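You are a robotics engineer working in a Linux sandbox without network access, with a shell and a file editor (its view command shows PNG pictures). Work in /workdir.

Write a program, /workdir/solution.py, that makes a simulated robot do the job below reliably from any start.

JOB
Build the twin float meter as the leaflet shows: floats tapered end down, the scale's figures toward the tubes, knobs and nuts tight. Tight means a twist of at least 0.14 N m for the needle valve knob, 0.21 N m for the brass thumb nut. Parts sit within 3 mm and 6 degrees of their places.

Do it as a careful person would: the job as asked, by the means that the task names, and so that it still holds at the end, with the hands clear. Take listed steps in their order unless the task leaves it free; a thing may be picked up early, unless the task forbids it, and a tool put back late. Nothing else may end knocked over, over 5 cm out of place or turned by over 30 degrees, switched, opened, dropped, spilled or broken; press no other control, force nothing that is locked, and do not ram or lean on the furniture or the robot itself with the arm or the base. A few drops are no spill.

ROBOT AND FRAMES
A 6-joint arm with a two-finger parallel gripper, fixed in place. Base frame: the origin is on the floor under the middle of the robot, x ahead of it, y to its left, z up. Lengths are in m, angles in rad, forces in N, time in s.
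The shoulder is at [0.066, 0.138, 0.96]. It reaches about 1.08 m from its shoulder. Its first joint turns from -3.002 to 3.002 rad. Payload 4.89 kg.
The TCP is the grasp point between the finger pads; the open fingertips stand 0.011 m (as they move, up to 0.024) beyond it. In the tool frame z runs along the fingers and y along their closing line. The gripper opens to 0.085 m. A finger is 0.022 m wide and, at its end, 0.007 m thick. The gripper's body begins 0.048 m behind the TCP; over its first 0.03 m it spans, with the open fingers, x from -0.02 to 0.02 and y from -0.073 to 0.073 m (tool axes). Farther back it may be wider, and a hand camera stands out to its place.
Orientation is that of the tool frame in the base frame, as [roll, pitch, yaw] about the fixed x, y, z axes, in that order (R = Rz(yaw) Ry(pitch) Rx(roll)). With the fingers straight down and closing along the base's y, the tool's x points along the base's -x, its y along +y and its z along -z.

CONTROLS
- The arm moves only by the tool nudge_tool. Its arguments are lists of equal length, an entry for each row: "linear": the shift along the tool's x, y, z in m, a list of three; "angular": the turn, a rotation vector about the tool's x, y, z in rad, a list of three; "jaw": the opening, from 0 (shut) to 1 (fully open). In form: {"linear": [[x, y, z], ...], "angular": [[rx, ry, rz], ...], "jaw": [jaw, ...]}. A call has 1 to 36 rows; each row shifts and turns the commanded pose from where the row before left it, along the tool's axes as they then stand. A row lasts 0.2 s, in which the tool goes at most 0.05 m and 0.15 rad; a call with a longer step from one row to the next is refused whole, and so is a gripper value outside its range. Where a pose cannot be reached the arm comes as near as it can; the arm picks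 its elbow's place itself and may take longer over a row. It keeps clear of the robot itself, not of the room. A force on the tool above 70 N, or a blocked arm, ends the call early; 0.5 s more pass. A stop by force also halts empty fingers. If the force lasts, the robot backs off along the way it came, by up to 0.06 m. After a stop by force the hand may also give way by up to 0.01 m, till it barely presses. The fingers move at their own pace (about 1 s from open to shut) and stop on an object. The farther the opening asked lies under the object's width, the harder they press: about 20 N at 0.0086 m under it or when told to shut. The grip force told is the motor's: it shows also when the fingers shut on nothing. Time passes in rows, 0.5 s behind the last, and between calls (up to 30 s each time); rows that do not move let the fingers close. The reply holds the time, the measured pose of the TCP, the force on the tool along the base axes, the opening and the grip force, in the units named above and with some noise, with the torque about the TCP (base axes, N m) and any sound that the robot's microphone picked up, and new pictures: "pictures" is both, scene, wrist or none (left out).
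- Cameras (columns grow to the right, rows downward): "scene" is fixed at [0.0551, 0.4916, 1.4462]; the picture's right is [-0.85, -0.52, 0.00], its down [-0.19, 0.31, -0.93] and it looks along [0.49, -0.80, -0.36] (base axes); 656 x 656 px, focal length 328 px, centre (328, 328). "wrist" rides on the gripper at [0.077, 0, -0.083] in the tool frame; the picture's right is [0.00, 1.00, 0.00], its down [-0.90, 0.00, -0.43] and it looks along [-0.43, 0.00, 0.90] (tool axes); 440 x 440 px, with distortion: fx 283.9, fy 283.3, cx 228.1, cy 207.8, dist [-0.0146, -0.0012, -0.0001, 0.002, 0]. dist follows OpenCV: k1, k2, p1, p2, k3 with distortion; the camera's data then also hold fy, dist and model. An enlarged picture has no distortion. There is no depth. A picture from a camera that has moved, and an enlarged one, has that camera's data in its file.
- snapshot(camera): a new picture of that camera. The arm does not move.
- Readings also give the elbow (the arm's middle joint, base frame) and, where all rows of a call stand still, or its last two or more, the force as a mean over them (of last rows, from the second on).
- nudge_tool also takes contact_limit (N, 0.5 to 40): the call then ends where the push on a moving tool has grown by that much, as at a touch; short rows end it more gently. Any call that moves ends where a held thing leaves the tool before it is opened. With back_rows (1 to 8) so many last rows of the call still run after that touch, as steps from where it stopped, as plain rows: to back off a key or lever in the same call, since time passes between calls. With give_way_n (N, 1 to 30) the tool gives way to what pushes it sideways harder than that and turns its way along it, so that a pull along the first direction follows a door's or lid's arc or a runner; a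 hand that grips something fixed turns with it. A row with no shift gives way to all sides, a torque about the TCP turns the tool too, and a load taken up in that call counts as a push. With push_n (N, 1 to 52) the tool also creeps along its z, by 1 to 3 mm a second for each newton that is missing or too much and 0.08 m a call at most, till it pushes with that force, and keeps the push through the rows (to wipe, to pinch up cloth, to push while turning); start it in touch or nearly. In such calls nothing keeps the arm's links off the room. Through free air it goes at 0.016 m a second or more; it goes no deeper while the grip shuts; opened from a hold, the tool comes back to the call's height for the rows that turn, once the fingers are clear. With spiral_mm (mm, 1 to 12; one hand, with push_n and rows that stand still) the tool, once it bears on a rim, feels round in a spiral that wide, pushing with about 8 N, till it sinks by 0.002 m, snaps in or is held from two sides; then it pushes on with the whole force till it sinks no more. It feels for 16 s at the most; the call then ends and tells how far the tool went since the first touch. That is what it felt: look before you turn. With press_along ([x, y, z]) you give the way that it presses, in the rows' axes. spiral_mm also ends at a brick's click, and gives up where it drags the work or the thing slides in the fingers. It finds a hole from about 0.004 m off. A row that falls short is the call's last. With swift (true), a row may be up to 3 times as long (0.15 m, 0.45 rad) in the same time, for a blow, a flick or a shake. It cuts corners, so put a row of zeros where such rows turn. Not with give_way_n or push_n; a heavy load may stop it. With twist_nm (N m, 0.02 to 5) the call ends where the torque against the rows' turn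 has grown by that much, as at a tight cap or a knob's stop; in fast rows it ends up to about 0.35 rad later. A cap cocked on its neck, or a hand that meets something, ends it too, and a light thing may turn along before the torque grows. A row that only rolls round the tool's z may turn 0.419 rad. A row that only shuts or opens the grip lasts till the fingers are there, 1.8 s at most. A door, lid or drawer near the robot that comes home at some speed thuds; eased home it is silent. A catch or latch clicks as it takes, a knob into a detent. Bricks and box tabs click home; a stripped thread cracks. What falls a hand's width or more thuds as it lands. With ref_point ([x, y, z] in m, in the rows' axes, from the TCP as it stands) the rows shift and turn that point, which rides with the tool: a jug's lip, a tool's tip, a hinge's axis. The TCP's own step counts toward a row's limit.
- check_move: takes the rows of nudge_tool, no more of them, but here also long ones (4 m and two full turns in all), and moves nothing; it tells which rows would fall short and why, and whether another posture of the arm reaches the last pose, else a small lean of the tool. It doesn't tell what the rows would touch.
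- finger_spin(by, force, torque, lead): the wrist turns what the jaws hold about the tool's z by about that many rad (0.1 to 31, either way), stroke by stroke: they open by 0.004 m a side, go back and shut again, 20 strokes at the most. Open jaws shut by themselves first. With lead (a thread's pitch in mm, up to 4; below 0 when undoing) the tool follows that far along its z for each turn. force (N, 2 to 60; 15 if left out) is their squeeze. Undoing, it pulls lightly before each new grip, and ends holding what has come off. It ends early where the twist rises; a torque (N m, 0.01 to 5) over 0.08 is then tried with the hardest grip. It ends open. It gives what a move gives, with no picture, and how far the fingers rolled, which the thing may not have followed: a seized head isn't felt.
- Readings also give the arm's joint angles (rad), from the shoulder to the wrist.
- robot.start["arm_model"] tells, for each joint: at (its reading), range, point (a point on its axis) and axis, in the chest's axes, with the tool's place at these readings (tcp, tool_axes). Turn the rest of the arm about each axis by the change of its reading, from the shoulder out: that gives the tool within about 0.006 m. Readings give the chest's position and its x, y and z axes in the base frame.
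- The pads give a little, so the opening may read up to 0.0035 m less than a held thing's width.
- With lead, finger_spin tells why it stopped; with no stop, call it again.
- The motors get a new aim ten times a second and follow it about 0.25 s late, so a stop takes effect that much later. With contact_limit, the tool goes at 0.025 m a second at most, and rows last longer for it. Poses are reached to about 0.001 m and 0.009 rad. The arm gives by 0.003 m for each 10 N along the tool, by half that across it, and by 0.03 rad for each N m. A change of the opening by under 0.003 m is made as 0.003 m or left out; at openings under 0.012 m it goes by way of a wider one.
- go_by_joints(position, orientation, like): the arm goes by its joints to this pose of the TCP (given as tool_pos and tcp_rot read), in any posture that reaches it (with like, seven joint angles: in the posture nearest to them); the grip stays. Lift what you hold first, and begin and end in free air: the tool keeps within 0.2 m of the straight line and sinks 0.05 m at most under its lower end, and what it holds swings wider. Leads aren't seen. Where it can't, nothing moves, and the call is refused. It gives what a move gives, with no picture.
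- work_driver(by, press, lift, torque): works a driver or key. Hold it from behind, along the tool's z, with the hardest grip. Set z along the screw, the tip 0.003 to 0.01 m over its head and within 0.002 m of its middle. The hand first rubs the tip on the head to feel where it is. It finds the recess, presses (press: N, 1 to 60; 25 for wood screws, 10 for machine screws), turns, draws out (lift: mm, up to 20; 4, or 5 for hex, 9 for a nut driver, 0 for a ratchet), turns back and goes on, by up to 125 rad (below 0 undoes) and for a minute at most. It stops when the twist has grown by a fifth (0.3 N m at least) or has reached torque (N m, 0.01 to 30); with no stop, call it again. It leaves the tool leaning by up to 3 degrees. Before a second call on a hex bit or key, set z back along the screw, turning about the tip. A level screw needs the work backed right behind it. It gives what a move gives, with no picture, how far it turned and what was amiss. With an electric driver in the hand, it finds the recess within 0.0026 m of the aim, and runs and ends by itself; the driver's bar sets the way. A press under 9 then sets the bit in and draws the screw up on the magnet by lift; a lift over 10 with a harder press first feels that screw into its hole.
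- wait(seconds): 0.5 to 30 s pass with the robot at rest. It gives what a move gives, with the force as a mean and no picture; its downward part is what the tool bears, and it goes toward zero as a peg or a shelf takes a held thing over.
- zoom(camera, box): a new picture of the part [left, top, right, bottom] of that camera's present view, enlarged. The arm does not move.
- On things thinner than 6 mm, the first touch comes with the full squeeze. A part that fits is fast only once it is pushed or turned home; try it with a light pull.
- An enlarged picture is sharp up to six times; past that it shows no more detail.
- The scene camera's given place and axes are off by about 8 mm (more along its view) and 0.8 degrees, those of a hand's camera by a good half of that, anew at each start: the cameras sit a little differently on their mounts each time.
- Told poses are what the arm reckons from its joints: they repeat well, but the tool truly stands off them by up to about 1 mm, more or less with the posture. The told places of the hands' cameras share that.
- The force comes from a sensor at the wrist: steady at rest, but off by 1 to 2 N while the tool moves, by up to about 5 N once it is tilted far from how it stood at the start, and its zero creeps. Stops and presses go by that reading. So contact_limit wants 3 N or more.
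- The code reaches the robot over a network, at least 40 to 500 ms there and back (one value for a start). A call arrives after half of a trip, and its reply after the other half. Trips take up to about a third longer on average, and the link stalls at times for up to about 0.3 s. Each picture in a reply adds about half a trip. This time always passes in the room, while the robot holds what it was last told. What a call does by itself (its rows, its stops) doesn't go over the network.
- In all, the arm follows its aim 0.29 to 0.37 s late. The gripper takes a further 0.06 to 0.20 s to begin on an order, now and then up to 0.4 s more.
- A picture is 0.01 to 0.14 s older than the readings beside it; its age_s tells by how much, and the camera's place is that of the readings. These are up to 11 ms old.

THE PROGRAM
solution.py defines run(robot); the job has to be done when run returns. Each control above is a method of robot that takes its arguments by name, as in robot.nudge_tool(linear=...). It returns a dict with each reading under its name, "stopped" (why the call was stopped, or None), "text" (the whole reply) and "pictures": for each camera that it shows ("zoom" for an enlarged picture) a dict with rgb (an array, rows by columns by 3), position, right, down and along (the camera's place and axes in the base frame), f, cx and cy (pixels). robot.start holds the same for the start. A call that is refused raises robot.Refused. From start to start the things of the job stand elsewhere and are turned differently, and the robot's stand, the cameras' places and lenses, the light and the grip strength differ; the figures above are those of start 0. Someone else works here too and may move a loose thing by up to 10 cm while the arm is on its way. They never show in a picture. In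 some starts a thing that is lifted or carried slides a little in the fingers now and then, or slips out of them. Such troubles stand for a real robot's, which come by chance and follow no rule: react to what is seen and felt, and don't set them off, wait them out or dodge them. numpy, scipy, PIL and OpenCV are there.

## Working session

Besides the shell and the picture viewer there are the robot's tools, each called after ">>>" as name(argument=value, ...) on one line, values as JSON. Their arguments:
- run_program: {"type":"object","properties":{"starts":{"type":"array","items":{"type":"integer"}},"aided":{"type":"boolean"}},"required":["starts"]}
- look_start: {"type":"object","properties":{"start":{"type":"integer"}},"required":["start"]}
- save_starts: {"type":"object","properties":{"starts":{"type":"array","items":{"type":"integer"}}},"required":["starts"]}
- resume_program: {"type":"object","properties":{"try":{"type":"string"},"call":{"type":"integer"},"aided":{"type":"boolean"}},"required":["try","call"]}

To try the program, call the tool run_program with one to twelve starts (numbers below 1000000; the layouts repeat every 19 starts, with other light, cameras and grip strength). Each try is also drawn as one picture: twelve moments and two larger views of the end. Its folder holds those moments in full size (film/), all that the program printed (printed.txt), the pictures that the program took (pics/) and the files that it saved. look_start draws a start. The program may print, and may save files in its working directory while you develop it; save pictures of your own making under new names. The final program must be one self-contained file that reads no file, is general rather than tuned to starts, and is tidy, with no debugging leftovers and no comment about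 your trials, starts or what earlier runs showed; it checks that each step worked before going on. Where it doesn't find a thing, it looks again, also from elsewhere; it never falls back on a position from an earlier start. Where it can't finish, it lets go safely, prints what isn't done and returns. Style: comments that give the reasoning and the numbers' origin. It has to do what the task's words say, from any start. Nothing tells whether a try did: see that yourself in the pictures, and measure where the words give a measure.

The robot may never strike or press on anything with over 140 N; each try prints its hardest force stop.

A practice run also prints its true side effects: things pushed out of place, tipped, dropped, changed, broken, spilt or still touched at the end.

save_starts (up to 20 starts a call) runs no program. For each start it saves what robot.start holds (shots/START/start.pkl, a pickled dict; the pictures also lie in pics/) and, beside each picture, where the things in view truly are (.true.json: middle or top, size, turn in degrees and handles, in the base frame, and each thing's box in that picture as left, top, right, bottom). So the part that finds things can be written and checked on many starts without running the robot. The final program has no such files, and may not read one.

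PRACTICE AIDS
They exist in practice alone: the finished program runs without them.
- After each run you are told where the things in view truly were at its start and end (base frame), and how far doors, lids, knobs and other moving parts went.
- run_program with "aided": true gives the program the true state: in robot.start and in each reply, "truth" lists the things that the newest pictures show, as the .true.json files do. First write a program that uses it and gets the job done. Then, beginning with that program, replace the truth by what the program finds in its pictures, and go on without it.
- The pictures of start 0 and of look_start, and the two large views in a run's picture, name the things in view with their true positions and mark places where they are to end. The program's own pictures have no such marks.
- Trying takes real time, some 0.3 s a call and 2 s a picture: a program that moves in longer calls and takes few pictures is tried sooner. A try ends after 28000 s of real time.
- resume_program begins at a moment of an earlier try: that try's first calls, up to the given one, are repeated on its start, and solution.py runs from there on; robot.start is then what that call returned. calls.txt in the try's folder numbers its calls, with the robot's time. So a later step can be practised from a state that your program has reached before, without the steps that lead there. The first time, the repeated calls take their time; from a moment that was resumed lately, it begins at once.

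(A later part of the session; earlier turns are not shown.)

View /workdir/runs/024_start1021/film.png

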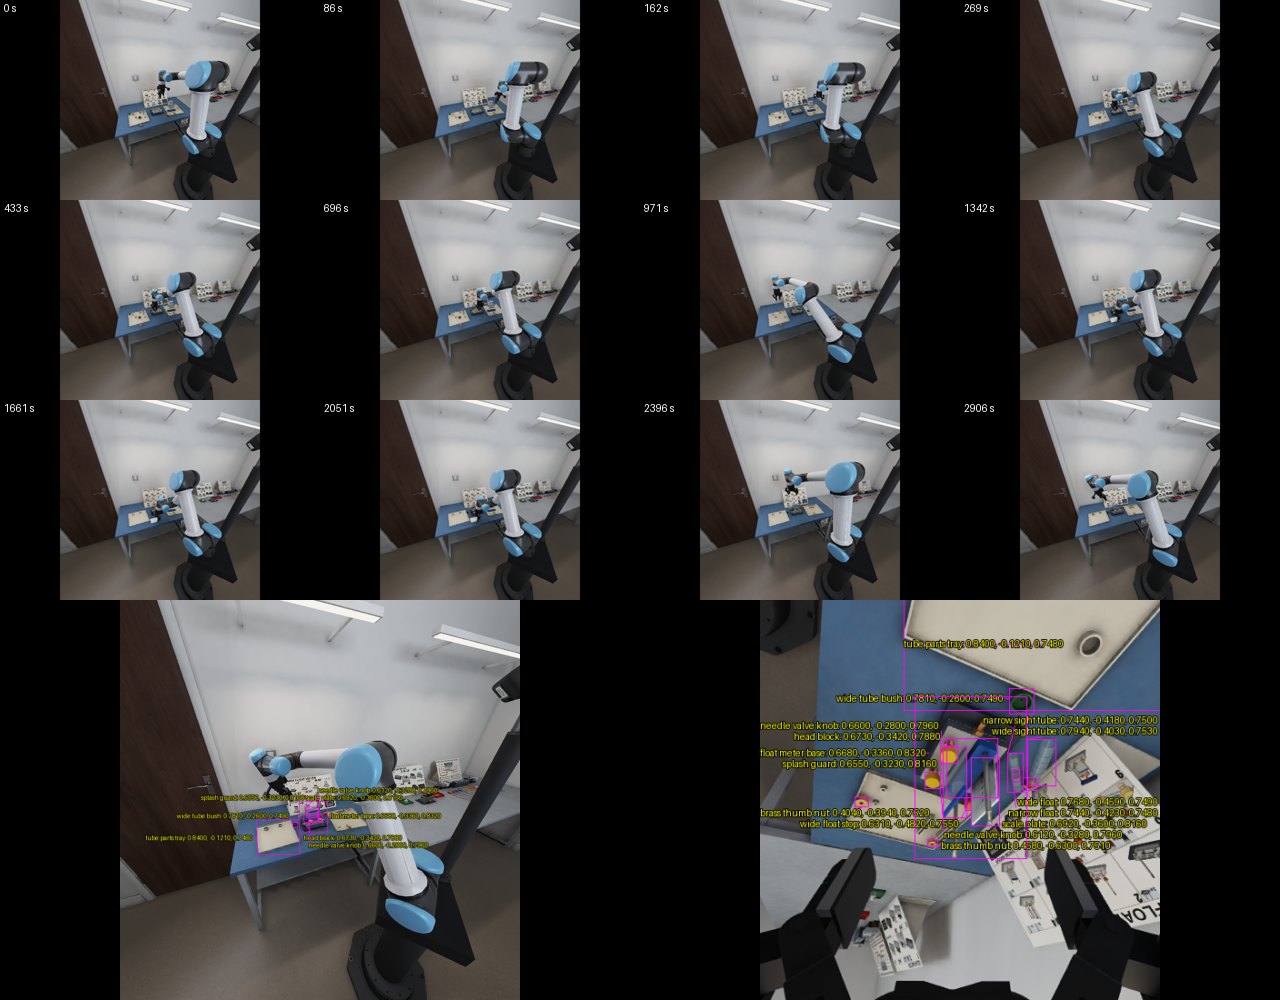

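```bash
cd /workdir; sed -n 215,500p runs/024_start1021/log.txt | cut -c1-230
```

```text
  1132  375 inhand 0.84 74 0.84 True [-0.1, 0.2, -0.0] [0. 0. 0.] gap 22.8
  1139  378 inhand 0.87 74 0.87 True [0.0, 0.3, -0.0] [0. 0. 0.] gap 22.8
  1139  379 base [0.2, -0.1, -0.0] -0.06 0.82 163
  1144  381   lower False 2.7 [0.9 0.2 1.4] [-0.01  0.13 -0.04] [0.0, 0.0, 0.0]
  1145  382   lower False 2.7 [1.  0.4 1.3] [-0.04  0.13 -0.03] [0.0, 0.0, 0.0]
  1145  382 feel [0.0, 0.0, 0.0] above -0.3 off [-0.1, 0.6, -0.3]
  1149  385 mounted 1 narrow float stop q1.70 c0.92 s0.00 e0.78 n104 at [22.0, 8.0, 142.0] tilt 0 [-0.3, 0.4, 0.1]
  1149  385 ===== scale plate
  1149  385 plan seat 0.71 grip [-0.0, -3.9, 89.3] 10 slant 10
  1157  389 hover scale plate q1.58 c0.91 s0.00 e0.67 n75 at [270.0, 73.0, 56.0] tilt 0 [0.3, 0.0, -0.0]
  1164  392 shut 80.0 28.7 [-0.1  0.8 -0.6]
  1170  394 HEARD ['heard: thud']
  1170  394 STOPPED stopped in row 16: the held thing left the tool; the commanded pose is now the measured one
  1170  394 TROUBLE the arm was stopped on its way: stopped in row 16: the held thing left the tool; the commanded pose is now the measured one ['heard: thud']
  1182  400 inspect 2 ['scale plate q1.72 c0.98 s0.00 e0.74 n112 at [-24.0, -189.0, 2.0] tilt 90']
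  1192  404 inspect 2 ['scale plate q1.55 c0.98 s0.00 e0.57 n181 at [-24.0, -189.0, 2.0] tilt 90']
  1192  404 plan 3 11.28 grip [0.0, 13.6, 85.3] 80 slant 10
  1202  406 base [-0.0, -0.3, 0.0] 0.05 0.88 188
  1209  408 hover scale plate q1.89 c0.99 s0.00 e0.90 n59 at [-23.0, -189.0, 2.0] tilt 90 [-0.8, 0.1, -0.0]
  1216  411 touch down False [0.2, 0.8, -3.2] 1.9 [-0.2  0.   1.2]
  1219  413 shut 80.0 28.3 [0.2 0.2 2.7]
  1229  416 inhand 0.7 51 0.7 True [-0.4, -0.4, 0.1] [ 0.1 -0.  -0.2] gap 80.0
  1243  420   lower True 0.9 [1.  1.1 4. ] [ 0.4   0.49 -0.22] [-0.3, 0.4, 0.9]
  1243  420 feel [0.0, 0.0, 0.0] above 0.9 off [-0.1, 0.2, 0.9]
  1245  421 slot end True [39.9, -0.1, 10.8] [-0.2  0.7  4.2]
  1248  422 righted False [-1.6 -0.9  3. ] [ 0.2   0.78 -0.28] [0.4, 0.0, 14.5]
  1249  423   lower False 21.5 [0.8 0.2 3.9] [ 0.39  0.52 -0.18] [0.0, 0.0, 0.0]
  1249  423 slot above 15.5
  1260  427 inhand 0.76 52 0.76 True [-0.1, 0.1, -0.0] [0.1 0.1 0. ] gap 80.0
  1273  431   lower False 6.3 [1.4 1.3 5.5] [ 0.38  0.39 -0.28] [0.0, 0.0, 0.0]
  1274  432   lower False 6.2 [1. 1. 6.] [ 0.41  0.47 -0.23] [0.0, 0.0, 0.0]
  1274  432 feel [0.0, 0.0, 0.0] above 6.2 off [1.3, -0.8, 6.1]
  1280  435   lower True -0.2 [0.6 1.2 4.2] [ 0.42  0.49 -0.21] [1.0, -0.3, -0.2]
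  1280  435 feel [-0.3, 0.3, 0.0] above -0.2 off [0.0, -0.3, -0.2]
  1282  436 slot end True [39.7, 0.2, 9.2] [0.2 1.2 3.7]
  1284  437 righted False [1.3 1.1 4.1] [ 0.36  0.45 -0.24] [0.1, 0.5, 10.1]
  1287  438   lower False 28.8 [0.8 1.4 4. ] [ 0.39  0.49 -0.26] [0.0, 0.0, 0.0]
  1287  438 slot above 22.8
  1298  442 inhand 0.78 52 0.78 True [-0.2, 0.2, 0.0] [0. 0. 0.] gap 80.0
  1310  446   lower False 6.5 [1.6 1.2 6.6] [ 0.5   0.5  -0.28] [0.0, 0.0, 0.0]
  1312  447   lower False 6.4 [1.  0.7 6.9] [ 0.53  0.54 -0.21] [0.0, 0.0, 0.0]
  1312  447 feel [0.0, 0.0, 0.0] above 6.4 off [-0.1, -0.3, 6.4]
  1317  450   lower True -0.2 [0.9 1.2 4.9] [ 0.5   0.57 -0.21] [0.6, -0.2, -0.2]
  1317  450 feel [-0.3, 0.3, 0.0] above -0.2 off [-0.3, 0.2, -0.3]
  1319  451 slot end True [39.9, 0.4, 9.8] [0.6 0.9 4.4]
  1322  452 righted False [1.  1.  4.4] [ 0.42  0.56 -0.24] [0.7, 0.4, 11.7]
  1323  453   lower False 19.3 [1.  1.2 4.6] [ 0.46  0.57 -0.25] [0.0, 0.0, 0.0]
  1323  453 slot above 13.3
  1342  457 inhand 0.78 51 0.95 False [0.5, 0.2, -0.5] [-0.  -0.1  0.3] gap 80.0
  1345  459   lower False 3.4 [0.9 0.  0.3] [-0.04  0.11 -0.02] [0.0, 0.0, 0.0]
  1346  460   lower False 3.4 [1.1 0.  0.9] [-0.06  0.09 -0.02] [0.0, 0.0, 0.0]
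  1346  460 feel [0.0, 0.0, 0.0] above 0.4 off [0.7, -0.5, 0.3]
  1359  467 inspect 2 ['scale plate q1.61 c0.98 s0.00 e0.64 n181 at [-80.0, -159.0, 2.0] tilt 90']
  1359  467 plan 3 10.95 grip [0.0, 13.6, 85.3] 80 slant 10
  1370  469 base [0.4, -0.2, 0.0] -0.0 0.87 181
  1374  471 hover scale plate q1.89 c0.98 s0.00 e0.91 n59 at [-80.0, -159.0, 2.0] tilt 90 [0.1, -0.2, -0.0]
  1381  474 touch down False [-0.3, -0.5, -3.5] 2.0 [ 1.8 -0.5 -0.1]
  1385  476 shut 80.0 28.6 [1.  0.7 2.3]
  1393  479 inhand 0.79 51 0.79 True [-0.3, -0.2, 0.1] [ 0.1 -0.1 -0.2] gap 80.0
  1406  483   lower True -0.2 [0.1 1.3 4.3] [ 0.44  0.5  -0.13] [-0.2, -0.2, -0.2]
  1406  483 feel [0.0, 0.0, 0.0] above -0.2 off [-0.1, 0.1, -0.2]
  1408  484 slot end True [39.6, 0.2, 9.7] [-0.9  0.6  4.6]
  1411  485 righted False [-1.4 -0.8  2.7] [ 0.2   0.79 -0.34] [0.6, -0.2, 14.7]
  1412  486   lower False 21.0 [1.  1.5 3.6] [ 0.4  0.5 -0.3] [0.0, 0.0, 0.0]
  1412  486 slot above 15.0
  1424  490 inhand 0.79 52 0.79 True [-0.2, 0.1, -0.1] [0.  0.1 0. ] gap 80.0
  1436  494   lower False 6.5 [1.1 0.5 6.2] [ 0.54  0.48 -0.18] [0.0, 0.0, 0.0]
  1438  495   lower False 6.4 [1.  0.9 5.9] [ 0.48  0.48 -0.23] [0.0, 0.0, 0.0]
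  1438  495 feel [0.0, 0.0, 0.0] above 6.4 off [0.8, -0.9, 6.4]
  1443  498   lower True 0.4 [1.2 0.5 4.1] [ 0.39  0.46 -0.18] [0.6, -0.6, 0.4]
  1443  498 feel [-0.3, 0.3, 0.0] above 0.4 off [-0.3, 0.0, 0.3]
  1445  499 slot end True [39.8, 0.2, 10.1] [0.5 0.2 4.7]
  1448  500 righted False [0.8 0.2 4.3] [ 0.37  0.54 -0.24] [0.6, 0.4, 12.4]
  1449  501   lower False 19.9 [1.3 0.9 3.7] [ 0.38  0.46 -0.26] [0.0, 0.0, 0.0]
  1449  501 slot above 13.9
  1468  505 inhand 0.76 51 0.95 False [1.0, 0.5, -0.8] [-0.1  0.2  0.3] gap 80.0
  1471  507   lower False 3.2 [ 1.8 -0.4  0.2] [0.04 0.2  0.  ] [0.0, 0.0, 0.0]
  1472  508   lower False 3.2 [ 1.9 -0.3  0.2] [0.03 0.23 0.01] [0.0, 0.0, 0.0]
  1472  508 feel [0.0, 0.0, 0.0] above 0.2 off [-0.1, -0.7, 0.2]
  1486  515 inspect 2 ['scale plate q1.63 c0.98 s0.00 e0.65 n181 at [-80.0, -159.0, 2.0] tilt 90']
  1486  515 plan 3 10.95 grip [0.0, 13.6, 85.3] 80 slant 10
  1496  517 base [-0.1, 0.1, 0.0] 0.01 0.89 204
  1501  519 hover scale plate q1.76 c0.99 s0.00 e0.77 n59 at [-79.0, -159.0, 2.0] tilt 90 [-0.0, -0.4, -0.0]
  1508  522 touch down True [0.0, -0.4, -3.4] 2.0 [ 1.5 -0.4  2.5]
  1512  524 shut 80.0 29.0 [ 1.4 -0.4  1.9]
  1520  527 inhand 0.75 52 0.75 True [-0.1, -1.3, -0.0] [ 0.1  0.1 -0.7] gap 80.0
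  1533  531   lower False 6.2 [0.4 0.8 5.3] [ 0.41  0.38 -0.13] [0.0, 0.0, 0.0]
  1534  532   lower False 6.2 [1.2 1.2 5.8] [ 0.45  0.4  -0.24] [0.0, 0.0, 0.0]
  1534  532 feel [0.0, 0.0, 0.0] above 6.2 off [0.1, 0.5, 6.1]
  1538  535   lower False 6.6 [1.8 0.9 5.8] [ 0.42  0.43 -0.3 ] [0.0, 0.0, 0.0]
  1540  536   lower False 6.5 [1.5 0.9 6.1] [ 0.44  0.45 -0.3 ] [0.0, 0.0, 0.0]
  1540  536 feel [-0.3, 0.3, 0.0] above 6.5 off [-0.1, -0.1, 6.6]
  1544  539   lower False 6.2 [1.3 0.6 5.7] [ 0.45  0.43 -0.18] [0.0, 0.0, 0.0]
  1545  540   lower False 6.0 [1.1 0.6 6.3] [ 0.48  0.49 -0.21] [0.0, 0.0, 0.0]
  1545  540 feel [0.3, -0.3, -0.0] above 6.0 off [0.5, 0.2, 6.0]
  1550  543   lower True 0.3 [1.6 0.4 5. ] [ 0.53  0.59 -0.24] [0.9, -0.0, 0.3]
  1550  543 feel [-0.6, 0.6, 0.0] above 0.3 off [-0.2, 0.5, 0.3]
  1552  544 slot end True [39.6, 0.9, 10.1] [ 0.  -0.5  4.4]
  1555  545 righted False [1.3 1.1 4. ] [ 0.45  0.48 -0.22] [-0.7, 0.8, 12.1]
  1556  546   lower False 20.0 [1.  1.1 4.3] [ 0.48  0.51 -0.2 ] [0.0, 0.0, 0.0]
  1556  546 slot above 14.0
  1575  550 inhand 0.93 52 0.93 True [0.4, 0.7, -0.2] [-0.   0.3  0.2] gap 80.0
  1578  552   lower False 2.9 [ 1.5 -0.5  0.2] [ 0.05  0.16 -0.01] [0.0, 0.0, 0.0]
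  1580  553   lower False 2.9 [ 1.  -0.5  0.7] [ 0.02  0.08 -0.01] [0.0, 0.0, 0.0]
  1580  553 feel [0.0, 0.0, 0.0] above -0.1 off [0.1, -0.4, 0.2]
  1592  560 inspect 2 ['scale plate q1.63 c0.98 s0.00 e0.65 n181 at [-80.0, -160.0, 2.0] tilt 90']
  1592  560 plan 3 10.95 grip [0.0, 13.6, 85.3] 80 slant 10
  1602  562 base [-0.1, -0.2, 0.0] -0.0 0.88 193
  1606  564 hover scale plate q1.88 c0.99 s0.00 e0.90 n59 at [-80.0, -159.0, 2.0] tilt 90 [-0.1, -0.6, -0.0]
  1613  567 touch down True [0.4, -0.2, -3.4] 2.0 [ 1.1 -0.2  3. ]
  1617  569 shut 80.0 28.7 [ 1.  -0.3 -0.3]
  1623  573 inhand 0.78 53 0.93 False [0.4, -0.3, 0.8] [ 0.  -0.2 -0.6] gap 80.0
  1627  575   lower False 2.7 [ 0.9 -1.  -0.7] [ 0.17  0.12 -0.02] [0.0, 0.0, 0.0]
  1628  576   lower False 2.6 [ 1.  -1.2 -0.4] [ 0.17  0.12 -0.02] [0.0, 0.0, 0.0]
  1628  576 feel [0.0, 0.0, 0.0] above -0.4 off [-0.0, -0.1, -0.1]
  1640  583 inspect 2 ['scale plate q1.63 c0.98 s0.00 e0.65 n181 at [-80.0, -161.0, 2.0] tilt 90']
  1640  583 plan 3 10.95 grip [0.0, 13.6, 85.3] 80 slant 10
  1652  585 base [0.1, 0.1, -0.0] 0.01 0.88 200
  1656  587 hover scale plate q1.91 c0.98 s0.00 e0.93 n59 at [-80.0, -160.0, 2.0] tilt 90 [-0.1, -0.4, -0.0]
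  1663  590 touch down True [-0.5, -0.5, -3.4] 2.0 [ 1.9 -0.7  2.5]
  1666  592 shut 80.0 28.5 [ 1.7 -0.1 -0.1]
  1674  595 inhand 0.81 51 0.81 True [0.2, -0.1, 0.0] [ 0.1  0.  -0.1] gap 80.0
  1688  599   lower False 5.9 [1.1 1.  5.6] [ 0.41  0.39 -0.22] [0.0, 0.0, 0.0]
  1689  600   lower False 5.8 [1.1 0.8 5.6] [ 0.39  0.42 -0.25] [0.0, 0.0, 0.0]
  1689  600 feel [0.0, 0.0, 0.0] above 5.8 off [0.6, -0.5, 5.9]
  1694  603   lower True 0.6 [1.5 0.9 4. ] [ 0.4   0.51 -0.28] [0.8, -0.2, 0.6]
  1694  603 feel [-0.3, 0.3, 0.0] above 0.6 off [-0.1, -0.1, 0.6]
  1696  604 slot end True [40.1, 0.3, 10.3] [-0.1 -0.7  4. ]
  1699  605 righted False [0.8 0.9 3.1] [ 0.26  0.44 -0.25] [0.7, 1.0, 10.5]
  1701  606   lower False 28.3 [0.9 1.  3.2] [ 0.31  0.41 -0.24] [0.0, 0.0, 0.0]
  1701  606 slot above 22.3
  1712  610 inhand 0.8 52 0.8 True [-0.3, -0.0, 0.1] [-0.  -0.1 -0.1] gap 80.0
  1725  614   lower False 6.1 [1.  0.6 5.8] [ 0.45  0.46 -0.21] [0.0, 0.0, 0.0]
  1726  615   lower False 6.1 [1.6 1.1 6.2] [ 0.46  0.42 -0.25] [0.0, 0.0, 0.0]
  1726  615 feel [0.0, 0.0, 0.0] above 6.1 off [0.9, 0.3, 6.1]
  1731  618   lower False 6.4 [1.4 1.1 3.8] [ 0.39  0.48 -0.27] [0.0, 0.0, 0.0]
  1733  619   lower True -0.1 [1.2 1.6 4.8] [ 0.47  0.58 -0.3 ] [0.2, -0.2, -0.1]
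  1733  619 feel [-0.3, 0.3, 0.0] above -0.1 off [-0.6, -0.4, -0.0]
  1735  620 slot end True [39.8, -0.0, 9.2] [ 0.4 -0.2  4.1]
  1738  621 righted False [1.9 1.4 4. ] [ 0.51  0.47 -0.18] [-0.4, 0.4, 10.3]
  1740  622   lower False 29.1 [0.9 0.6 3.7] [ 0.38  0.46 -0.21] [0.0, 0.0, 0.0]
  1740  622 slot above 23.1
  1744  624 HEARD ['heard: thud, thud']
  1744  624 STOPPED stopped in row 6: the held thing left the tool; the commanded pose is now the measured one
  1744  624 TROUBLE the arm was stopped on its way: stopped in row 6: the held thing left the tool; the commanded pose is now the measured one ['heard: thud, thud']
  1757  630 inspect 2 ['scale plate q1.66 c0.99 s0.00 e0.67 n102 at [-69.0, -109.0, 2.0] tilt 90']
  1768  634 inspect 2 ['scale plate q1.63 c0.98 s0.00 e0.66 n181 at [-69.0, -109.0, 2.0] tilt 90']
  1768  634 plan 4 5.02 grip [0.0, 12.0, 94.0] 90 slant 0
  1779  636 hover scale plate q1.90 c0.98 s0.00 e0.92 n61 at [-69.0, -110.0, 2.0] tilt 90 [-0.9, 0.8, -0.0]
  1786  639 touch down False [0.0, 0.1, -3.7] 2.0 [ 0.  -0.5  0.3]
  1789  641 shut 80.0 28.4 [-0.1  0.5  2.3]
  1802  645 inhand 0.64 55 0.95 False [-0.7, -0.0, 5.8] [ 0.1 -3.3  0. ] gap 80.0
  1808  648 inhand 0.95 55 0.95 True [0.1, 0.4, -0.0] [-0.   0.1 -0.1] gap 80.0
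  1812  650   lower False 3.5 [ 1.6 -0.6  0.9] [ 0.11  0.23 -0.03] [0.0, 0.0, 0.0]
  1813  651   lower False 3.3 [ 1.8 -0.5  0.4] [ 0.06  0.21 -0.03] [0.0, 0.0, 0.0]
  1813  651 feel [0.0, 0.0, 0.0] above 0.3 off [-0.6, 0.1, 0.1]
  1825  658 inspect 2 ['scale plate q1.63 c0.98 s0.00 e0.65 n181 at [-80.0, -161.0, 2.0] tilt 90']
  1825  658 plan 3 10.95 grip [0.0, 13.6, 85.3] 80 slant 10
  1838  660 base [0.1, 0.1, 0.0] 0.0 0.83 197
  1842  662 hover scale plate q1.74 c0.99 s0.00 e0.76 n59 at [-80.0, -161.0, 2.0] tilt 90 [0.0, -0.2, -0.0]
  1848  665 touch down False [0.4, -0.6, -3.4] 2.0 [ 1.2 -0.9  0. ]
  1852  667 shut 80.0 28.6 [ 0.4 -0.5  2.4]
  1858  671 inhand 0.93 52 0.93 True [0.3, 0.2, 0.0] [ 0.   0.  -0.1] gap 80.0
  1862  673   lower False 2.9 [ 1.2 -0.6 -0.1] [0.1 0.1 0. ] [0.0, 0.0, 0.0]
  1863  674   lower False 2.9 [ 1.3 -0.8  0.2] [0.12 0.12 0.  ] [0.0, 0.0, 0.0]
  1863  674 feel [0.0, 0.0, 0.0] above -0.1 off [0.4, 0.2, -0.1]
  1876  681 inspect 2 ['scale plate q1.62 c0.98 s0.00 e0.64 n181 at [-81.0, -160.0, 2.0] tilt 90']
  1876  681 plan 3 10.95 grip [0.0, 13.6, 85.3] 80 slant 10
  1893  683 base [-0.2, 0.1, 0.0] -0.02 0.85 203
  1897  685 hover scale plate q1.93 c0.99 s0.00 e0.94 n59 at [-80.0, -160.0, 2.0] tilt 90 [-0.1, -0.5, -0.0]
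  1904  688 touch down False [-0.5, -0.4, -3.7] 2.0 [ 0.9 -0.4  0.5]
  1907  690 shut 80.0 28.6 [ 1.2  0.  -0.1]
  1915  693 inhand 0.8 51 0.8 True [-0.1, -0.7, 0.1] [ 0.  -0.  -0.4] gap 80.0
  1929  697   lower True -0.1 [0.7 1.4 4.5] [ 0.45  0.54 -0.22] [0.3, 0.2, -0.1]
  1929  697 feel [0.0, 0.0, 0.0] above -0.1 off [0.6, 0.3, -0.1]
  1931  698 slot end True [40.0, -0.4, 10.3] [-0.2  0.3  4.1]
  1934  699 righted False [-0.2 -0.5  4.3] [ 0.33  0.71 -0.28] [0.4, -0.4, 13.2]
  1935  700   lower False 20.4 [0.6 0.8 3.8] [ 0.47  0.53 -0.17] [0.0, 0.0, 0.0]
  1935  700 slot above 14.4
  1946  704 inhand 0.75 52 0.75 True [0.1, -0.0, -0.0] [-0.   0.1 -0.1] gap 80.0
  1959  708   lower False 6.4 [1.6 0.7 6.4] [ 0.51  0.51 -0.24] [0.0, 0.0, 0.0]
  1960  709   lower False 6.3 [1.3 0.9 6.4] [ 0.49  0.55 -0.26] [0.0, 0.0, 0.0]
  1960  709 feel [0.0, 0.0, 0.0] above 6.3 off [1.0, -1.0, 6.4]
  1965  712   lower False 6.4 [1.  0.7 5.6] [ 0.47  0.48 -0.19] [0.0, 0.0, 0.0]
  1966  713   lower False 6.3 [0.8 1.1 5.8] [ 0.46  0.49 -0.22] [0.0, 0.0, 0.0]
  1966  713 feel [-0.3, 0.3, 0.0] above 6.3 off [-0.8, 0.9, 6.3]
  1970  716   lower False 6.3 [1.  0.7 6.2] [ 0.5   0.44 -0.2 ] [0.0, 0.0, 0.0]
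  1972  717   lower False 6.4 [0.9 0.7 5.8] [ 0.46  0.43 -0.2 ] [0.0, 0.0, 0.0]
  1972  717 feel [0.3, -0.3, -0.0] above 6.4 off [0.6, -1.3, 6.5]
  1976  720   lower False 6.3 [0.9 0.9 5.4] [ 0.41  0.4  -0.19] [0.0, 0.0, 0.0]
  1977  721   lower False 6.2 [0.5 0.4 6.3] [ 0.48  0.5  -0.15] [0.0, 0.0, 0.0]
  1977  721 feel [-0.6, 0.6, 0.0] above 6.2 off [-0.7, 1.2, 6.2]
  1982  724   lower False 6.4 [1.9 1.3 6.5] [ 0.52  0.41 -0.25] [0.0, 0.0, 0.0]
  1983  725   lower False 6.2 [1.6 0.7 6.1] [ 0.47  0.45 -0.23] [0.0, 0.0, 0.0]
  1983  725 feel [0.6, -0.6, -0.0] above 6.2 off [0.9, -0.2, 6.2]
  1988  728   lower True 0.0 [0.8 0.9 4.2] [ 0.44  0.51 -0.18] [0.1, -0.5, 0.0]
  1988  728 feel [-0.1, 0.1, 0.0] above 0.0 off [-0.4, -0.6, 0.1]
  1990  729 slot end True [39.6, 0.0, 10.3] [-0.5 -0.1  4. ]
  1993  730 righted False [-2.2 -1.8  4.2] [ 0.24  0.76 -0.2 ] [0.5, -0.4, 14.0]
  1994  731   lower False 20.3 [0.5 1.3 4. ] [ 0.48  0.6  -0.2 ] [0.0, 0.0, 0.0]
  1994  731 slot above 14.3
  2005  735 inhand 0.74 52 0.74 True [-0.1, -0.0, -0.1] [ 0.   0.1 -0. ] gap 80.0
  2019  739   lower False 6.4 [1.2 0.1 6.1] [ 0.51  0.5  -0.14] [0.0, 0.0, 0.0]
  2020  740   lower False 6.4 [0.6 0.  6.2] [ 0.5   0.45 -0.09] [0.0, 0.0, 0.0]
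  2020  740 feel [0.0, 0.0, 0.0] above 6.4 off [1.4, -0.8, 6.4]
  2024  743   lower False 6.3 [ 2.3 -0.2  4. ] [ 0.4   0.46 -0.25] [0.0, 0.0, 0.0]
  2026  744   lower True 0.7 [0.9 0.9 4.4] [ 0.42  0.5  -0.2 ] [0.4, -0.4, 0.7]
  2026  744 feel [-0.3, 0.3, 0.0] above 0.7 off [-0.4, -0.3, 0.6]
  2028  745 slot end True [39.9, 0.3, 10.2] [ 1.1 -0.4  4. ]
  2031  746 righted False [-0.2 -0.5  4.6] [ 0.31  0.56 -0.18] [0.3, 0.6, 12.1]
  2032  747   lower False 20.2 [1.  0.8 4.7] [ 0.49  0.58 -0.21] [0.0, 0.0, 0.0]
  2032  747 slot above 14.2
  2051  751 inhand 0.93 52 0.93 True [0.5, 0.5, -0.1] [-0.   0.   0.2] gap 80.0
  2055  753   lower False 3.0 [ 0.9 -0.6  0.2] [ 0.06  0.13 -0.01] [0.0, 0.0, 0.0]
  2056  754   lower False 3.0 [ 1.1 -0.9  0.7] [ 0.09  0.15 -0.01] [0.0, 0.0, 0.0]
  2056  754 feel [0.0, 0.0, 0.0] above -0.0 off [0.6, -0.7, -0.1]
  2068  761 inspect 2 ['scale plate q1.63 c0.98 s0.00 e0.65 n181 at [-80.0, -159.0, 2.0] tilt 90']
  2068  761 plan 3 10.95 grip [0.0, 13.6, 85.3] 80 slant 10
  2083  763 base [-0.1, 0.0, 0.0] -0.01 0.83 205
  2087  765 hover scale plate q1.93 c0.99 s0.00 e0.94 n59 at [-80.0, -159.0, 2.0] tilt 90 [-0.2, -0.3, 0.0]
  2094  768 touch down False [-0.1, -0.4, -3.5] 2.0 [ 1.5 -0.4  0.7]
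  2097  770 shut 80.0 28.9 [ 1.8 -0.6  3. ]
  2105  773 inhand 0.79 52 0.79 True [-0.5, -0.6, 0.1] [ 0.  -0.1 -0.4] gap 80.0
  2119  777   lower True 0.6 [0.9 0.4 4.6] [ 0.49  0.57 -0.18] [-0.1, 0.3, 0.6]
  2119  777 feel [0.0, 0.0, 0.0] above 0.6 off [0.2, 0.3, 0.6]
  2121  778 slot end True [40.0, -0.1, 11.4] [0.4 0.  5.4]
  2124  779 righted False [-0.9 -1.3  3.3] [ 0.23  0.81 -0.35] [0.6, -0.4, 15.1]
  2125  780   lower False 24.3 [1.7 0.9 4. ] [ 0.42  0.52 -0.3 ] [0.0, 0.0, 0.0]
  2125  780 slot above 18.3
  2136  783 TROUBLE the arm was stopped on its way: stopped in row 6: the held thing left the tool; the commanded pose is now the measured one []
  2151  790 inspect 2 ['scale plate q1.54 c0.88 s0.00 e0.66 n181 at [-80.0, -159.0, 52.0] tilt 0']
  2151  790 plan seat 1.1 grip [-0.0, -4.6, 93.2] 10 slant 10
  2158  792 hover scale plate q0.66 c0.23 s0.00 e0.44 n95 at [-79.0, -159.0, 52.0] tilt 0 [-0.5, -0.3, -0.0]
  2165  795 shut 80.0 28.6 [0.9 0.4 1.2]
  2173  798 inhand 0.61 85 0.61 True [-0.1, 0.4, 0.0] [-0.1  0.  -0.1] gap 80.0
  2186  801 base [0.7, 0.2, -0.0] -0.0 0.82 139
  2189  803   lower False 5.9 [ 0.9 -0.6  0.3] [ 0.11  0.16 -0.03] [0.0, 0.0, 0.0]
  2191  804   lower False 5.9 [ 1.  -1.3  0.7] [ 0.12  0.15 -0.02] [0.0, 0.0, 0.0]
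  2191  804 feel [0.0, 0.0, 0.0] above 5.9 off [0.6, -0.7, 5.9]
  2196  807   lower True -0.1 [ 1.1 -0.6 -1.3] [ 0.14  0.13 -0.04] [-0.4, 0.2, -0.0]
  2196  807 feel [0.3, -0.3, -0.0] above -0.1 off [0.0, 0.6, 0.0]
  2198  808 slot end True [39.7, -0.6, 9.2] [ 2.4  0.4 -0.7]
  2201  809 righted False [ 1.3 -0.8 -0.9] [ 0.2   0.07 -0.05] [0.5, -0.5, 10.4]
  2203  810   lower False 6.1 [ 1.1 -0.8  1. ] [ 0.08  0.09 -0.05] [0.0, 0.0, 0.0]
  2204  811   lower False 6.0 [ 0.7 -0.6  1.4] [ 0.06  0.09 -0.07] [0.0, 0.0, 0.0]
  2204  811 slot above 0.0
  2208  814 mounted 1 scale plate q0.46 c0.19 s0.22 e0.50 n40 at [0.0, 34.0, 76.0] tilt 0 [-0.1, -0.1, 0.1]
  2208  814 ===== splash guard
  2208  814 plan seat 0.71 grip [0.0, 3.9, 89.3] 10 slant 10
  2213  816 hover splash guard q1.54 c0.92 s0.00 e0.62 n74 at [266.0, 18.0, 56.0] tilt 0 [0.2, 0.1, -0.0]
  2220  819 shut 80.0 28.6 [ 0.8 -1.2  0.2]
  2229  823 inhand 0.76 93 0.76 True [0.0, 0.6, -0.1] [0.  0.2 0.3] gap 80.0
  2239  826 base [-0.4, -0.3, 0.0] -0.06 0.85 105
  2242  828   lower False 8.6 [ 0.7 -0.3  1. ] [ 0.02  0.07 -0.04] [0.0, 0.0, 0.0]
  2243  829   lower False 8.6 [ 0.4 -0.4  1.2] [ 0.01  0.05 -0.03] [0.0, 0.0, 0.0]
  2243  829 touch above the rim 8.6
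  2255  833 inhand 0.25 93 0.77 False [1.2, -0.4, 2.0] [0.1 0.1 0.1] gap 80.0
  2267  836 base [0.0, 0.2, 0.0] 0.02 0.89 109
  2271  838   lower True -0.7 [ 0.1 -0.7  0.2] [ 0.11  0.04 -0.01] [0.1, -0.3, -0.5]
  2271  838 feel [0.0, 0.0, 0.0] above -0.7 off [-0.0, -0.1, -0.7]
  2273  839 slot end True [39.9, -0.1, 8.9] [ 1.3 -0.1 -0.5]
  2276  840 righted False [ 0.3 -1.2  0.4] [ 0.13  0.01 -0.03] [0.6, -0.2, 12.2]
  2278  841   lower False 8.0 [ 1.6 -0.8  1. ] [ 0.04  0.18 -0.07] [0.0, 0.0, 0.0]
  2279  842   lower False 8.0 [ 1.4 -0.8  1.2] [ 0.06  0.18 -0.05] [0.0, 0.0, 0.0]
  2279  842 slot above 2.0
  2283  845 mounted 1 splash guard q1.43 c0.91 s0.00 e0.52 n72 at [0.0, -18.0, 76.0] tilt 0 [-0.3, -0.2, -0.3]
  2283  845 ===== head block
  2283  845 plan seat 0.53 grip [0.0, 0.0, 30.9] 0 slant 1
  2294  849 hover head block q1.77 c0.90 s0.00 e0.87 n113 at [224.0, -56.0, 12.0] tilt 1 [-0.3, -0.5, -0.0]
  2300  852 shut 34.0 28.8 [ 0.6 -1.  -0.2]
  2302  854 inhand 0.89 57 0.89 True [0.0, 0.1, 0.0] [-0.  -0.2  0. ] gap 34.0
  2317  858 inhand 0.77 60 0.77 True [0.4, 0.8, 0.0] [ 0.  -0.1  0. ] gap 34.0
  2317  859 base [-0.7, 0.2, -0.0] -0.0 0.89 58
  2324  861   lower True -0.6 [ 0.8 -0.2 -0.2] [ 0.06  0.15 -0.04] [0.2, -0.1, -0.5]
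  2324  861 feel [0.0, 0.0, 0.0] above -3.6 off [0.3, -0.1, -3.6]
  2328  864 mounted 1 head block q0.36 c0.21 s0.05 e0.20 n92 at [-0.0, 8.0, 162.0] tilt 0 [0.1, 0.1, 1.6]
  2335  867 base [1.0, -0.4, 0.0] 0.03 0.82 75
  2344  871 mounted 2 head block q0.25 c0.00 s0.00 e0.27 n226 at [-0.0, 8.0, 158.0] tilt 0 [-0.1, 0.1, -2.5]
  2344  871 TROUBLE it isn't seen in its place []
  2351  874 base [-0.3, 0.3, 0.0] 0.01 0.57 151
  2359  878 mounted 2 head block q0.22 c0.00 s0.00 e0.23 n240 at [0.0, 8.0, 170.0] tilt 0 [-0.1, -0.1, 10.4]
  2366  882 inspect 2 ['head block q1.23 c0.41 s0.00 e0.83 n102 at [0.0, 7.0, 48.0] tilt 0']
  2372  886 inspect 2 ['head block q1.21 c0.45 s0.01 e0.77 n99 at [0.0, 8.0, 48.0] tilt 0']
  2379  888 inspect 3 ['head block q1.24 c0.44 s0.01 e0.81 n157 at [0.0, 7.0, 48.0] tilt 0']
  2379  888 TROUBLE there is no room to take it []
  2388  891 base [0.0, -0.3, 0.0] -0.03 0.67 153
```

```bash
cd /workdir; cat dev/p90_job.py
```

```text
# ------------------------------------------------------------------- the job

class Step:
    """A part's place on the base (mm): the height of its foot when it is let go, how far below the
    rim that is, and how much farther it then drops or is screwed down."""

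    def __init__(self, kind, x, y, z, depth, drop=0):
        self.kind, self.release, self.depth = kind, at_mm(x, y, z), depth
        self.end = self.release.shifted(-(THREADS[kind].travel if kind in THREADS else drop * MM) * EZ)


# In the leaflet's order; the wide tube is on the left. The heights were felt out with the parts.
STEPS = ([Step(KNOB, s * PORT_X, PORT_Y, 46.7, 2.6) for s in (-1, 1)]
         + [Step(kind, s * SOCKET_X, TUBE_LINE, *heights)
            for kinds, heights in (((WIDE_BUSH, NARROW_BUSH), (32, 8)), ((WIDE_TUBE, NARROW_TUBE), (40, 10)),
                                   ((WIDE_FLOAT, NARROW_FLOAT), (132, 8, 92)), ((WIDE_STOP, NARROW_STOP), (132, 8)))
            for s, kind in zip((-1, 1), kinds)]
         + [Step(SCALE, 0, BACK_SLOT, 24, 16), Step(GUARD, 0, FRONT_SLOT, 24, 16), Step(HEAD, 0, TUBE_LINE, 152, 32)]
         + [Step(NUT, s * ROD_X, TUBE_LINE, 175.9, 8) for s in (-1, 1)])

TOLERANCE = 3 * MM


class Job:
    ROUNDS = 12  # moves and new attempts for one part

    def __init__(self, robot):
        self.world = World(robot)
        self.world.parts = [Part(step.kind) for step in STEPS]
        self.finder = Finder(self.world)
        self.hands = Hands(self.world, self.finder)
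        self.done = 0

    def mount(self, part, pose):
        part.on_base = pose
        self.world.move_base(self.world.base.pose)

    def is_down(self, pose, step, slack=0.0):
        return pose is not None and self.world.base.pose.local(pose.p)[2] - step.end.p[2] < TOLERANCE + slack

    def glance(self, part, step):
        """The pose in which the part shows at its end place, from where the hand is, if it does."""
        end = self.world.base.pose @ step.end
        view = self.finder.eyes.zoom(end(part.shape.middle), part.shape.size + 0.03)
        keep("check", self.world, views=[view], part=part.name, pose=end)  #D
        return self.finder.mounted_pose([view], part, [end])

    def examine(self, part, step):
        """The pose at or above its end place in which close looks from two sides show the part, if they do."""
        self.finder.find_base()
        end = self.world.base.pose @ step.end
        way = step.release.p[2] + step.depth * MM - step.end.p[2]
        views = []
        for aside in (0.6, -0.6):
            with contextlib.suppress(NoWay):
                views.append(self.finder.eyes.look(end(part.shape.middle) + way / 2 * EZ, part.shape.size + way + 0.03,
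                                                   self.finder.front + aside, 0.8, 0.32))
        keep("examine", self.world, views=views, part=part.name, pose=end)  #D
        poses = [end.shifted(up * EZ) for up in np.arange(0, way + 3 * MM, 5 * MM)]
        return self.finder.mounted_pose(views, part, poses)

    def locate(self, part, step, last_seen):
        """Finds a part anew, if it can. Lost at its seat, it may have gone in, wholly or part of the way."""
        end = self.world.base.pose @ step.end
        near = last_seen is not None and np.linalg.norm((last_seen - end.p)[:2]) < 0.04
        part.pose = self.examine(part, step) if near else None
        if self.is_down(part.pose, step, THREADS[part.kind].travel if part.kind in THREADS else 0):
            self.mount(part, step.end)
        elif part.pose is None:
            self.finder.find(part, last_seen)
        return part.pose is not None

    def finish(self, part, step):
        if part.kind in THREADS:
            self.mount(part, step.release)
            with Screwing(self.hands, part) as screwing:
                screwing.screw_in()
                if part.kind is KNOB:
                    screwing.tighten()
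        self.mount(part, step.end)
        if not any(self.is_down(look(part, step), step) for look in (self.glance, self.examine)):
            raise NotSeen("it isn't seen in its place")

    def fit_part(self, step):
        world, seat = self.world, Seat([step.kind], step.release, self.world.base, step.depth)
        part = min((p for p in world.parts if p.kind is step.kind and p.on_base is None),
                   key=lambda p: np.inf if p.pose is None else np.linalg.norm(p.middle - seat.pose.p))
        last_seen, complaint = None, Trouble("it took too many moves")
        world.attitude = world.base.pose.R
        for _ in range(self.ROUNDS):
            try:
                if part.pose is None and not self.locate(part, step, last_seen):
                    break
                if part.on_base is not None or self.hands.advance(part, seat):
                    return self.finish(part, step)
                last_seen = part.middle
            except Trouble as trouble:
                complaint = trouble
                print(f"{part.name}: {complaint}")
                say("TROUBLE", complaint, heard(world.arm))  #D
                if part.pose is None:
                    continue
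                part.on_base = None
                last_seen = self.hands.recover(part)
            world.attitude, part.pose = part.pose.R, None
        else:
            raise complaint
        if not isinstance(complaint, NotSeen):
            raise Trouble(f"the {part.name} wasn't found")
        # It was felt to go in and it lies nowhere else, so other parts only hide it.
        self.mount(part, step.end)

    def work_on(self, nut, action):
        for attempts_left in (2, 1, 0):
            try:
                with Screwing(self.hands, nut) as screwing:
                    return action(screwing)
            except Trouble as trouble:
                print(f"{nut.name}: {trouble}")
                say("TROUBLE", trouble)  #D
                self.world.arm.rise(STANDOFF)
                if not attempts_left:
                    raise
            finally:  #D
                nut_truth(self)  #D

    def tighten_nuts(self):
        """One nut alone would lever the head up over the nearer tube, so they are drawn down by turns."""
        first, second = (part for part in self.world.parts if part.kind is NUT)
        for nut in (first, second):
            self.work_on(nut, lambda screwing: screwing.wring(0.1))
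        for nut in (first, second, first):
            self.work_on(nut, Screwing.tighten)

    def run(self):
        self.finder.find_fixtures()
        report(self)  #D
        for step in STEPS:
            say("=====", step.kind.name)  #D
            self.fit_part(step)
            self.done += 1
            print(f"{step.kind.name}: in place")
        nut_truth(self)  #D
        self.tighten_nuts()


def run(robot):
    robot = Spy(robot)  #D
    job = Job(robot)
    try:
        job.run()
        print("The meter is built.")
    except (Trouble, robot.Refused) as trouble:
        print(f"Stopped: {trouble}.")
        print("Not done: " + ", ".join([step.kind.name for step in STEPS[job.done:]] + ["tightening the nuts"]))
        if job.world.held is not None:
            job.hands.recover(job.world.held)
    job.world.arm.rise(0.08)
    finale(job)  #D
```

```bash
cd /workdir; ls runs/024_start1021 runs/024_start1021/film; ls runs/024_start1021/pics | wc -l; ls runs/024_start1021/pics | sed -n '1,400p' | grep png | tr '\n' ' '; cat dev/vv.py
```

```text
runs/024_start1021:
calls.txt
events.pkl
film
film.png
log.txt
pics
printed.txt
solution.py

runs/024_start1021/film:
00_0s.png
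01_86s.png
02_162s.png
03_269s.png
04_433s.png
05_696s.png
06_971s.png
07_1342s.png
08_1661s.png
09_2051s.png
10_2396s.png
11_2906s.png
722
000_scene.png 000_wrist.png 002_zoom.png 004_zoom.png 007_zoom.png 010_zoom.png 012_zoom.png 015_zoom.png 017_zoom.png 018_zoom.png 019_zoom.png 020_zoom.png 023_zoom.png 024_zoom.png 025_zoom.png 026_zoom.png 028_zoom.png 029_zoom.png 030_zoom.png 031_zoom.png 034_zoom.png 035_zoom.png 036_zoom.png 037_zoom.png 039_zoom.png 040_zoom.png 041_zoom.png 042_zoom.png 045_zoom.png 046_zoom.png 047_zoom.png 048_zoom.png 051_zoom.png 053_zoom.png 056_zoom.png 058_zoom.png 061_zoom.png 063_zoom.png 066_zoom.png 068_zoom.png 071_zoom.png 073_zoom.png 076_zoom.png 078_zoom.png 081_zoom.png 083_zoom.png 086_zoom.png 088_zoom.png 090_zoom.png 093_zoom.png 095_zoom.png 098_zoom.png 1001_zoom.png 1003_zoom.png 1004_zoom.png 1005_zoom.png 1006_zoom.png 1008_zoom.png 1009_zoom.png 100_zoom.png 1010_zoom.png 1011_zoom.png 1013_zoom.png 1014_zoom.png 1015_zoom.png 1016_zoom.png 1018_zoom.png 1019_zoom.png 1020_zoom.png 1021_zoom.png 1024_zoom.png 1025_zoom.png 1026_zoom.png 1027_zoom.png 1029_zoom.png 102_zoom.png 1030_zoom.png 1031_zoom.png 1032_zoom.png 1034_zoom.png 1036_zoom.png 1038_zoom.png 1040_zoom.png 1042_zoom.png 1044_zoom.png 1046_zoom.png 1048_zoom.png 1051_zoom.png 1053_zoom.png 1055_zoom.png 1057_zoom.png 1059_zoom.png 105_zoom.png 1061_zoom.png 1063_zoom.png 1064_zoom.png 1065_zoom.png 1066_zoom.png 1068_zoom.png 1069_zoom.png 1070_zoom.png 1071_zoom.png 1073_zoom.png 1074_zoom.png 1075_zoom.png 1076_zoom.png 1078_zoom.png 1079_zoom.png 107_zoom.png 1080_zoom.png 1081_zoom.png 1083_zoom.png 1084_zoom.png 1085_zoom.png 1086_zoom.png 1088_zoom.png 1089_zoom.png 1090_zoom.png 1091_zoom.png 1093_zoom.png 1095_zoom.png 1097_zoom.png 1099_zoom.png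 1102_zoom.png 1104_zoom.png 1106_zoom.png 1108_zoom.png 110_zoom.png 1111_zoom.png 1113_zoom.png 1115_zoom.png 1117_zoom.png 1119_zoom.png 1121_zoom.png 1124_zoom.png 1126_zoom.png 1128_zoom.png 112_zoom.png 1130_zoom.png 1132_zoom.png 1134_zoom.png 1136_zoom.png 1137_zoom.png 1138_zoom.png 1139_zoom.png 1141_zoom.png 1142_zoom.png 1143_zoom.png 1144_zoom.png 1146_zoom.png 1147_zoom.png 1148_zoom.png 1149_zoom.png 114_zoom.png 1151_zoom.png 1152_zoom.png 1153_zoom.png 1154_zoom.png 1156_zoom.png 1157_zoom.png 1158_zoom.png 1159_zoom.png 1161_zoom.png 1162_zoom.png 1163_zoom.png 1164_zoom.png 1166_zoom.png 1168_zoom.png 1170_zoom.png 1172_zoom.png 1174_zoom.png 1176_zoom.png 1178_zoom.png 117_zoom.png 1181_zoom.png 1184_zoom.png 1186_zoom.png 1188_zoom.png 1190_zoom.png 1192_zoom.png 1194_zoom.png 1197_zoom.png 1199_zoom.png 119_zoom.png 1201_zoom.png 1203_zoom.png 1205_zoom.png 1207_zoom.png 1210_zoom.png 1212_zoom.png 1214_zoom.png 1216_zoom.png 1218_zoom.png 1220_zoom.png 1224_zoom.png 1226_zoom.png 122_zoom.png 125_zoom.png 131_zoom.png 134_zoom.png exec(open('/workdir/dev/ev.py').read())
def pic(run,tag,n,k=0,kind=None,key='pose'):
    e=[e for e in events(run) if e['tag']==tag and e['n']==n][0];v=views_of(e)[k];im=v.rgb.copy()
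    if kind is not None:
        for q in v.project(cont(v,kind.shape,e[key])): cv2.circle(im,tuple(np.rint(q).astype(int).tolist()),1,(255,0,255),-1)
    return cv2.resize(im,(420,420))
def sheet(ims,c=3):
    while len(ims)%c: ims.append(ims[0]*0)
    cv2.imwrite('/workdir/pics/a.png',np.vstack([np.hstack(ims[i:i+c]) for i in range(0,len(ims),c)])[...,::-1])
```

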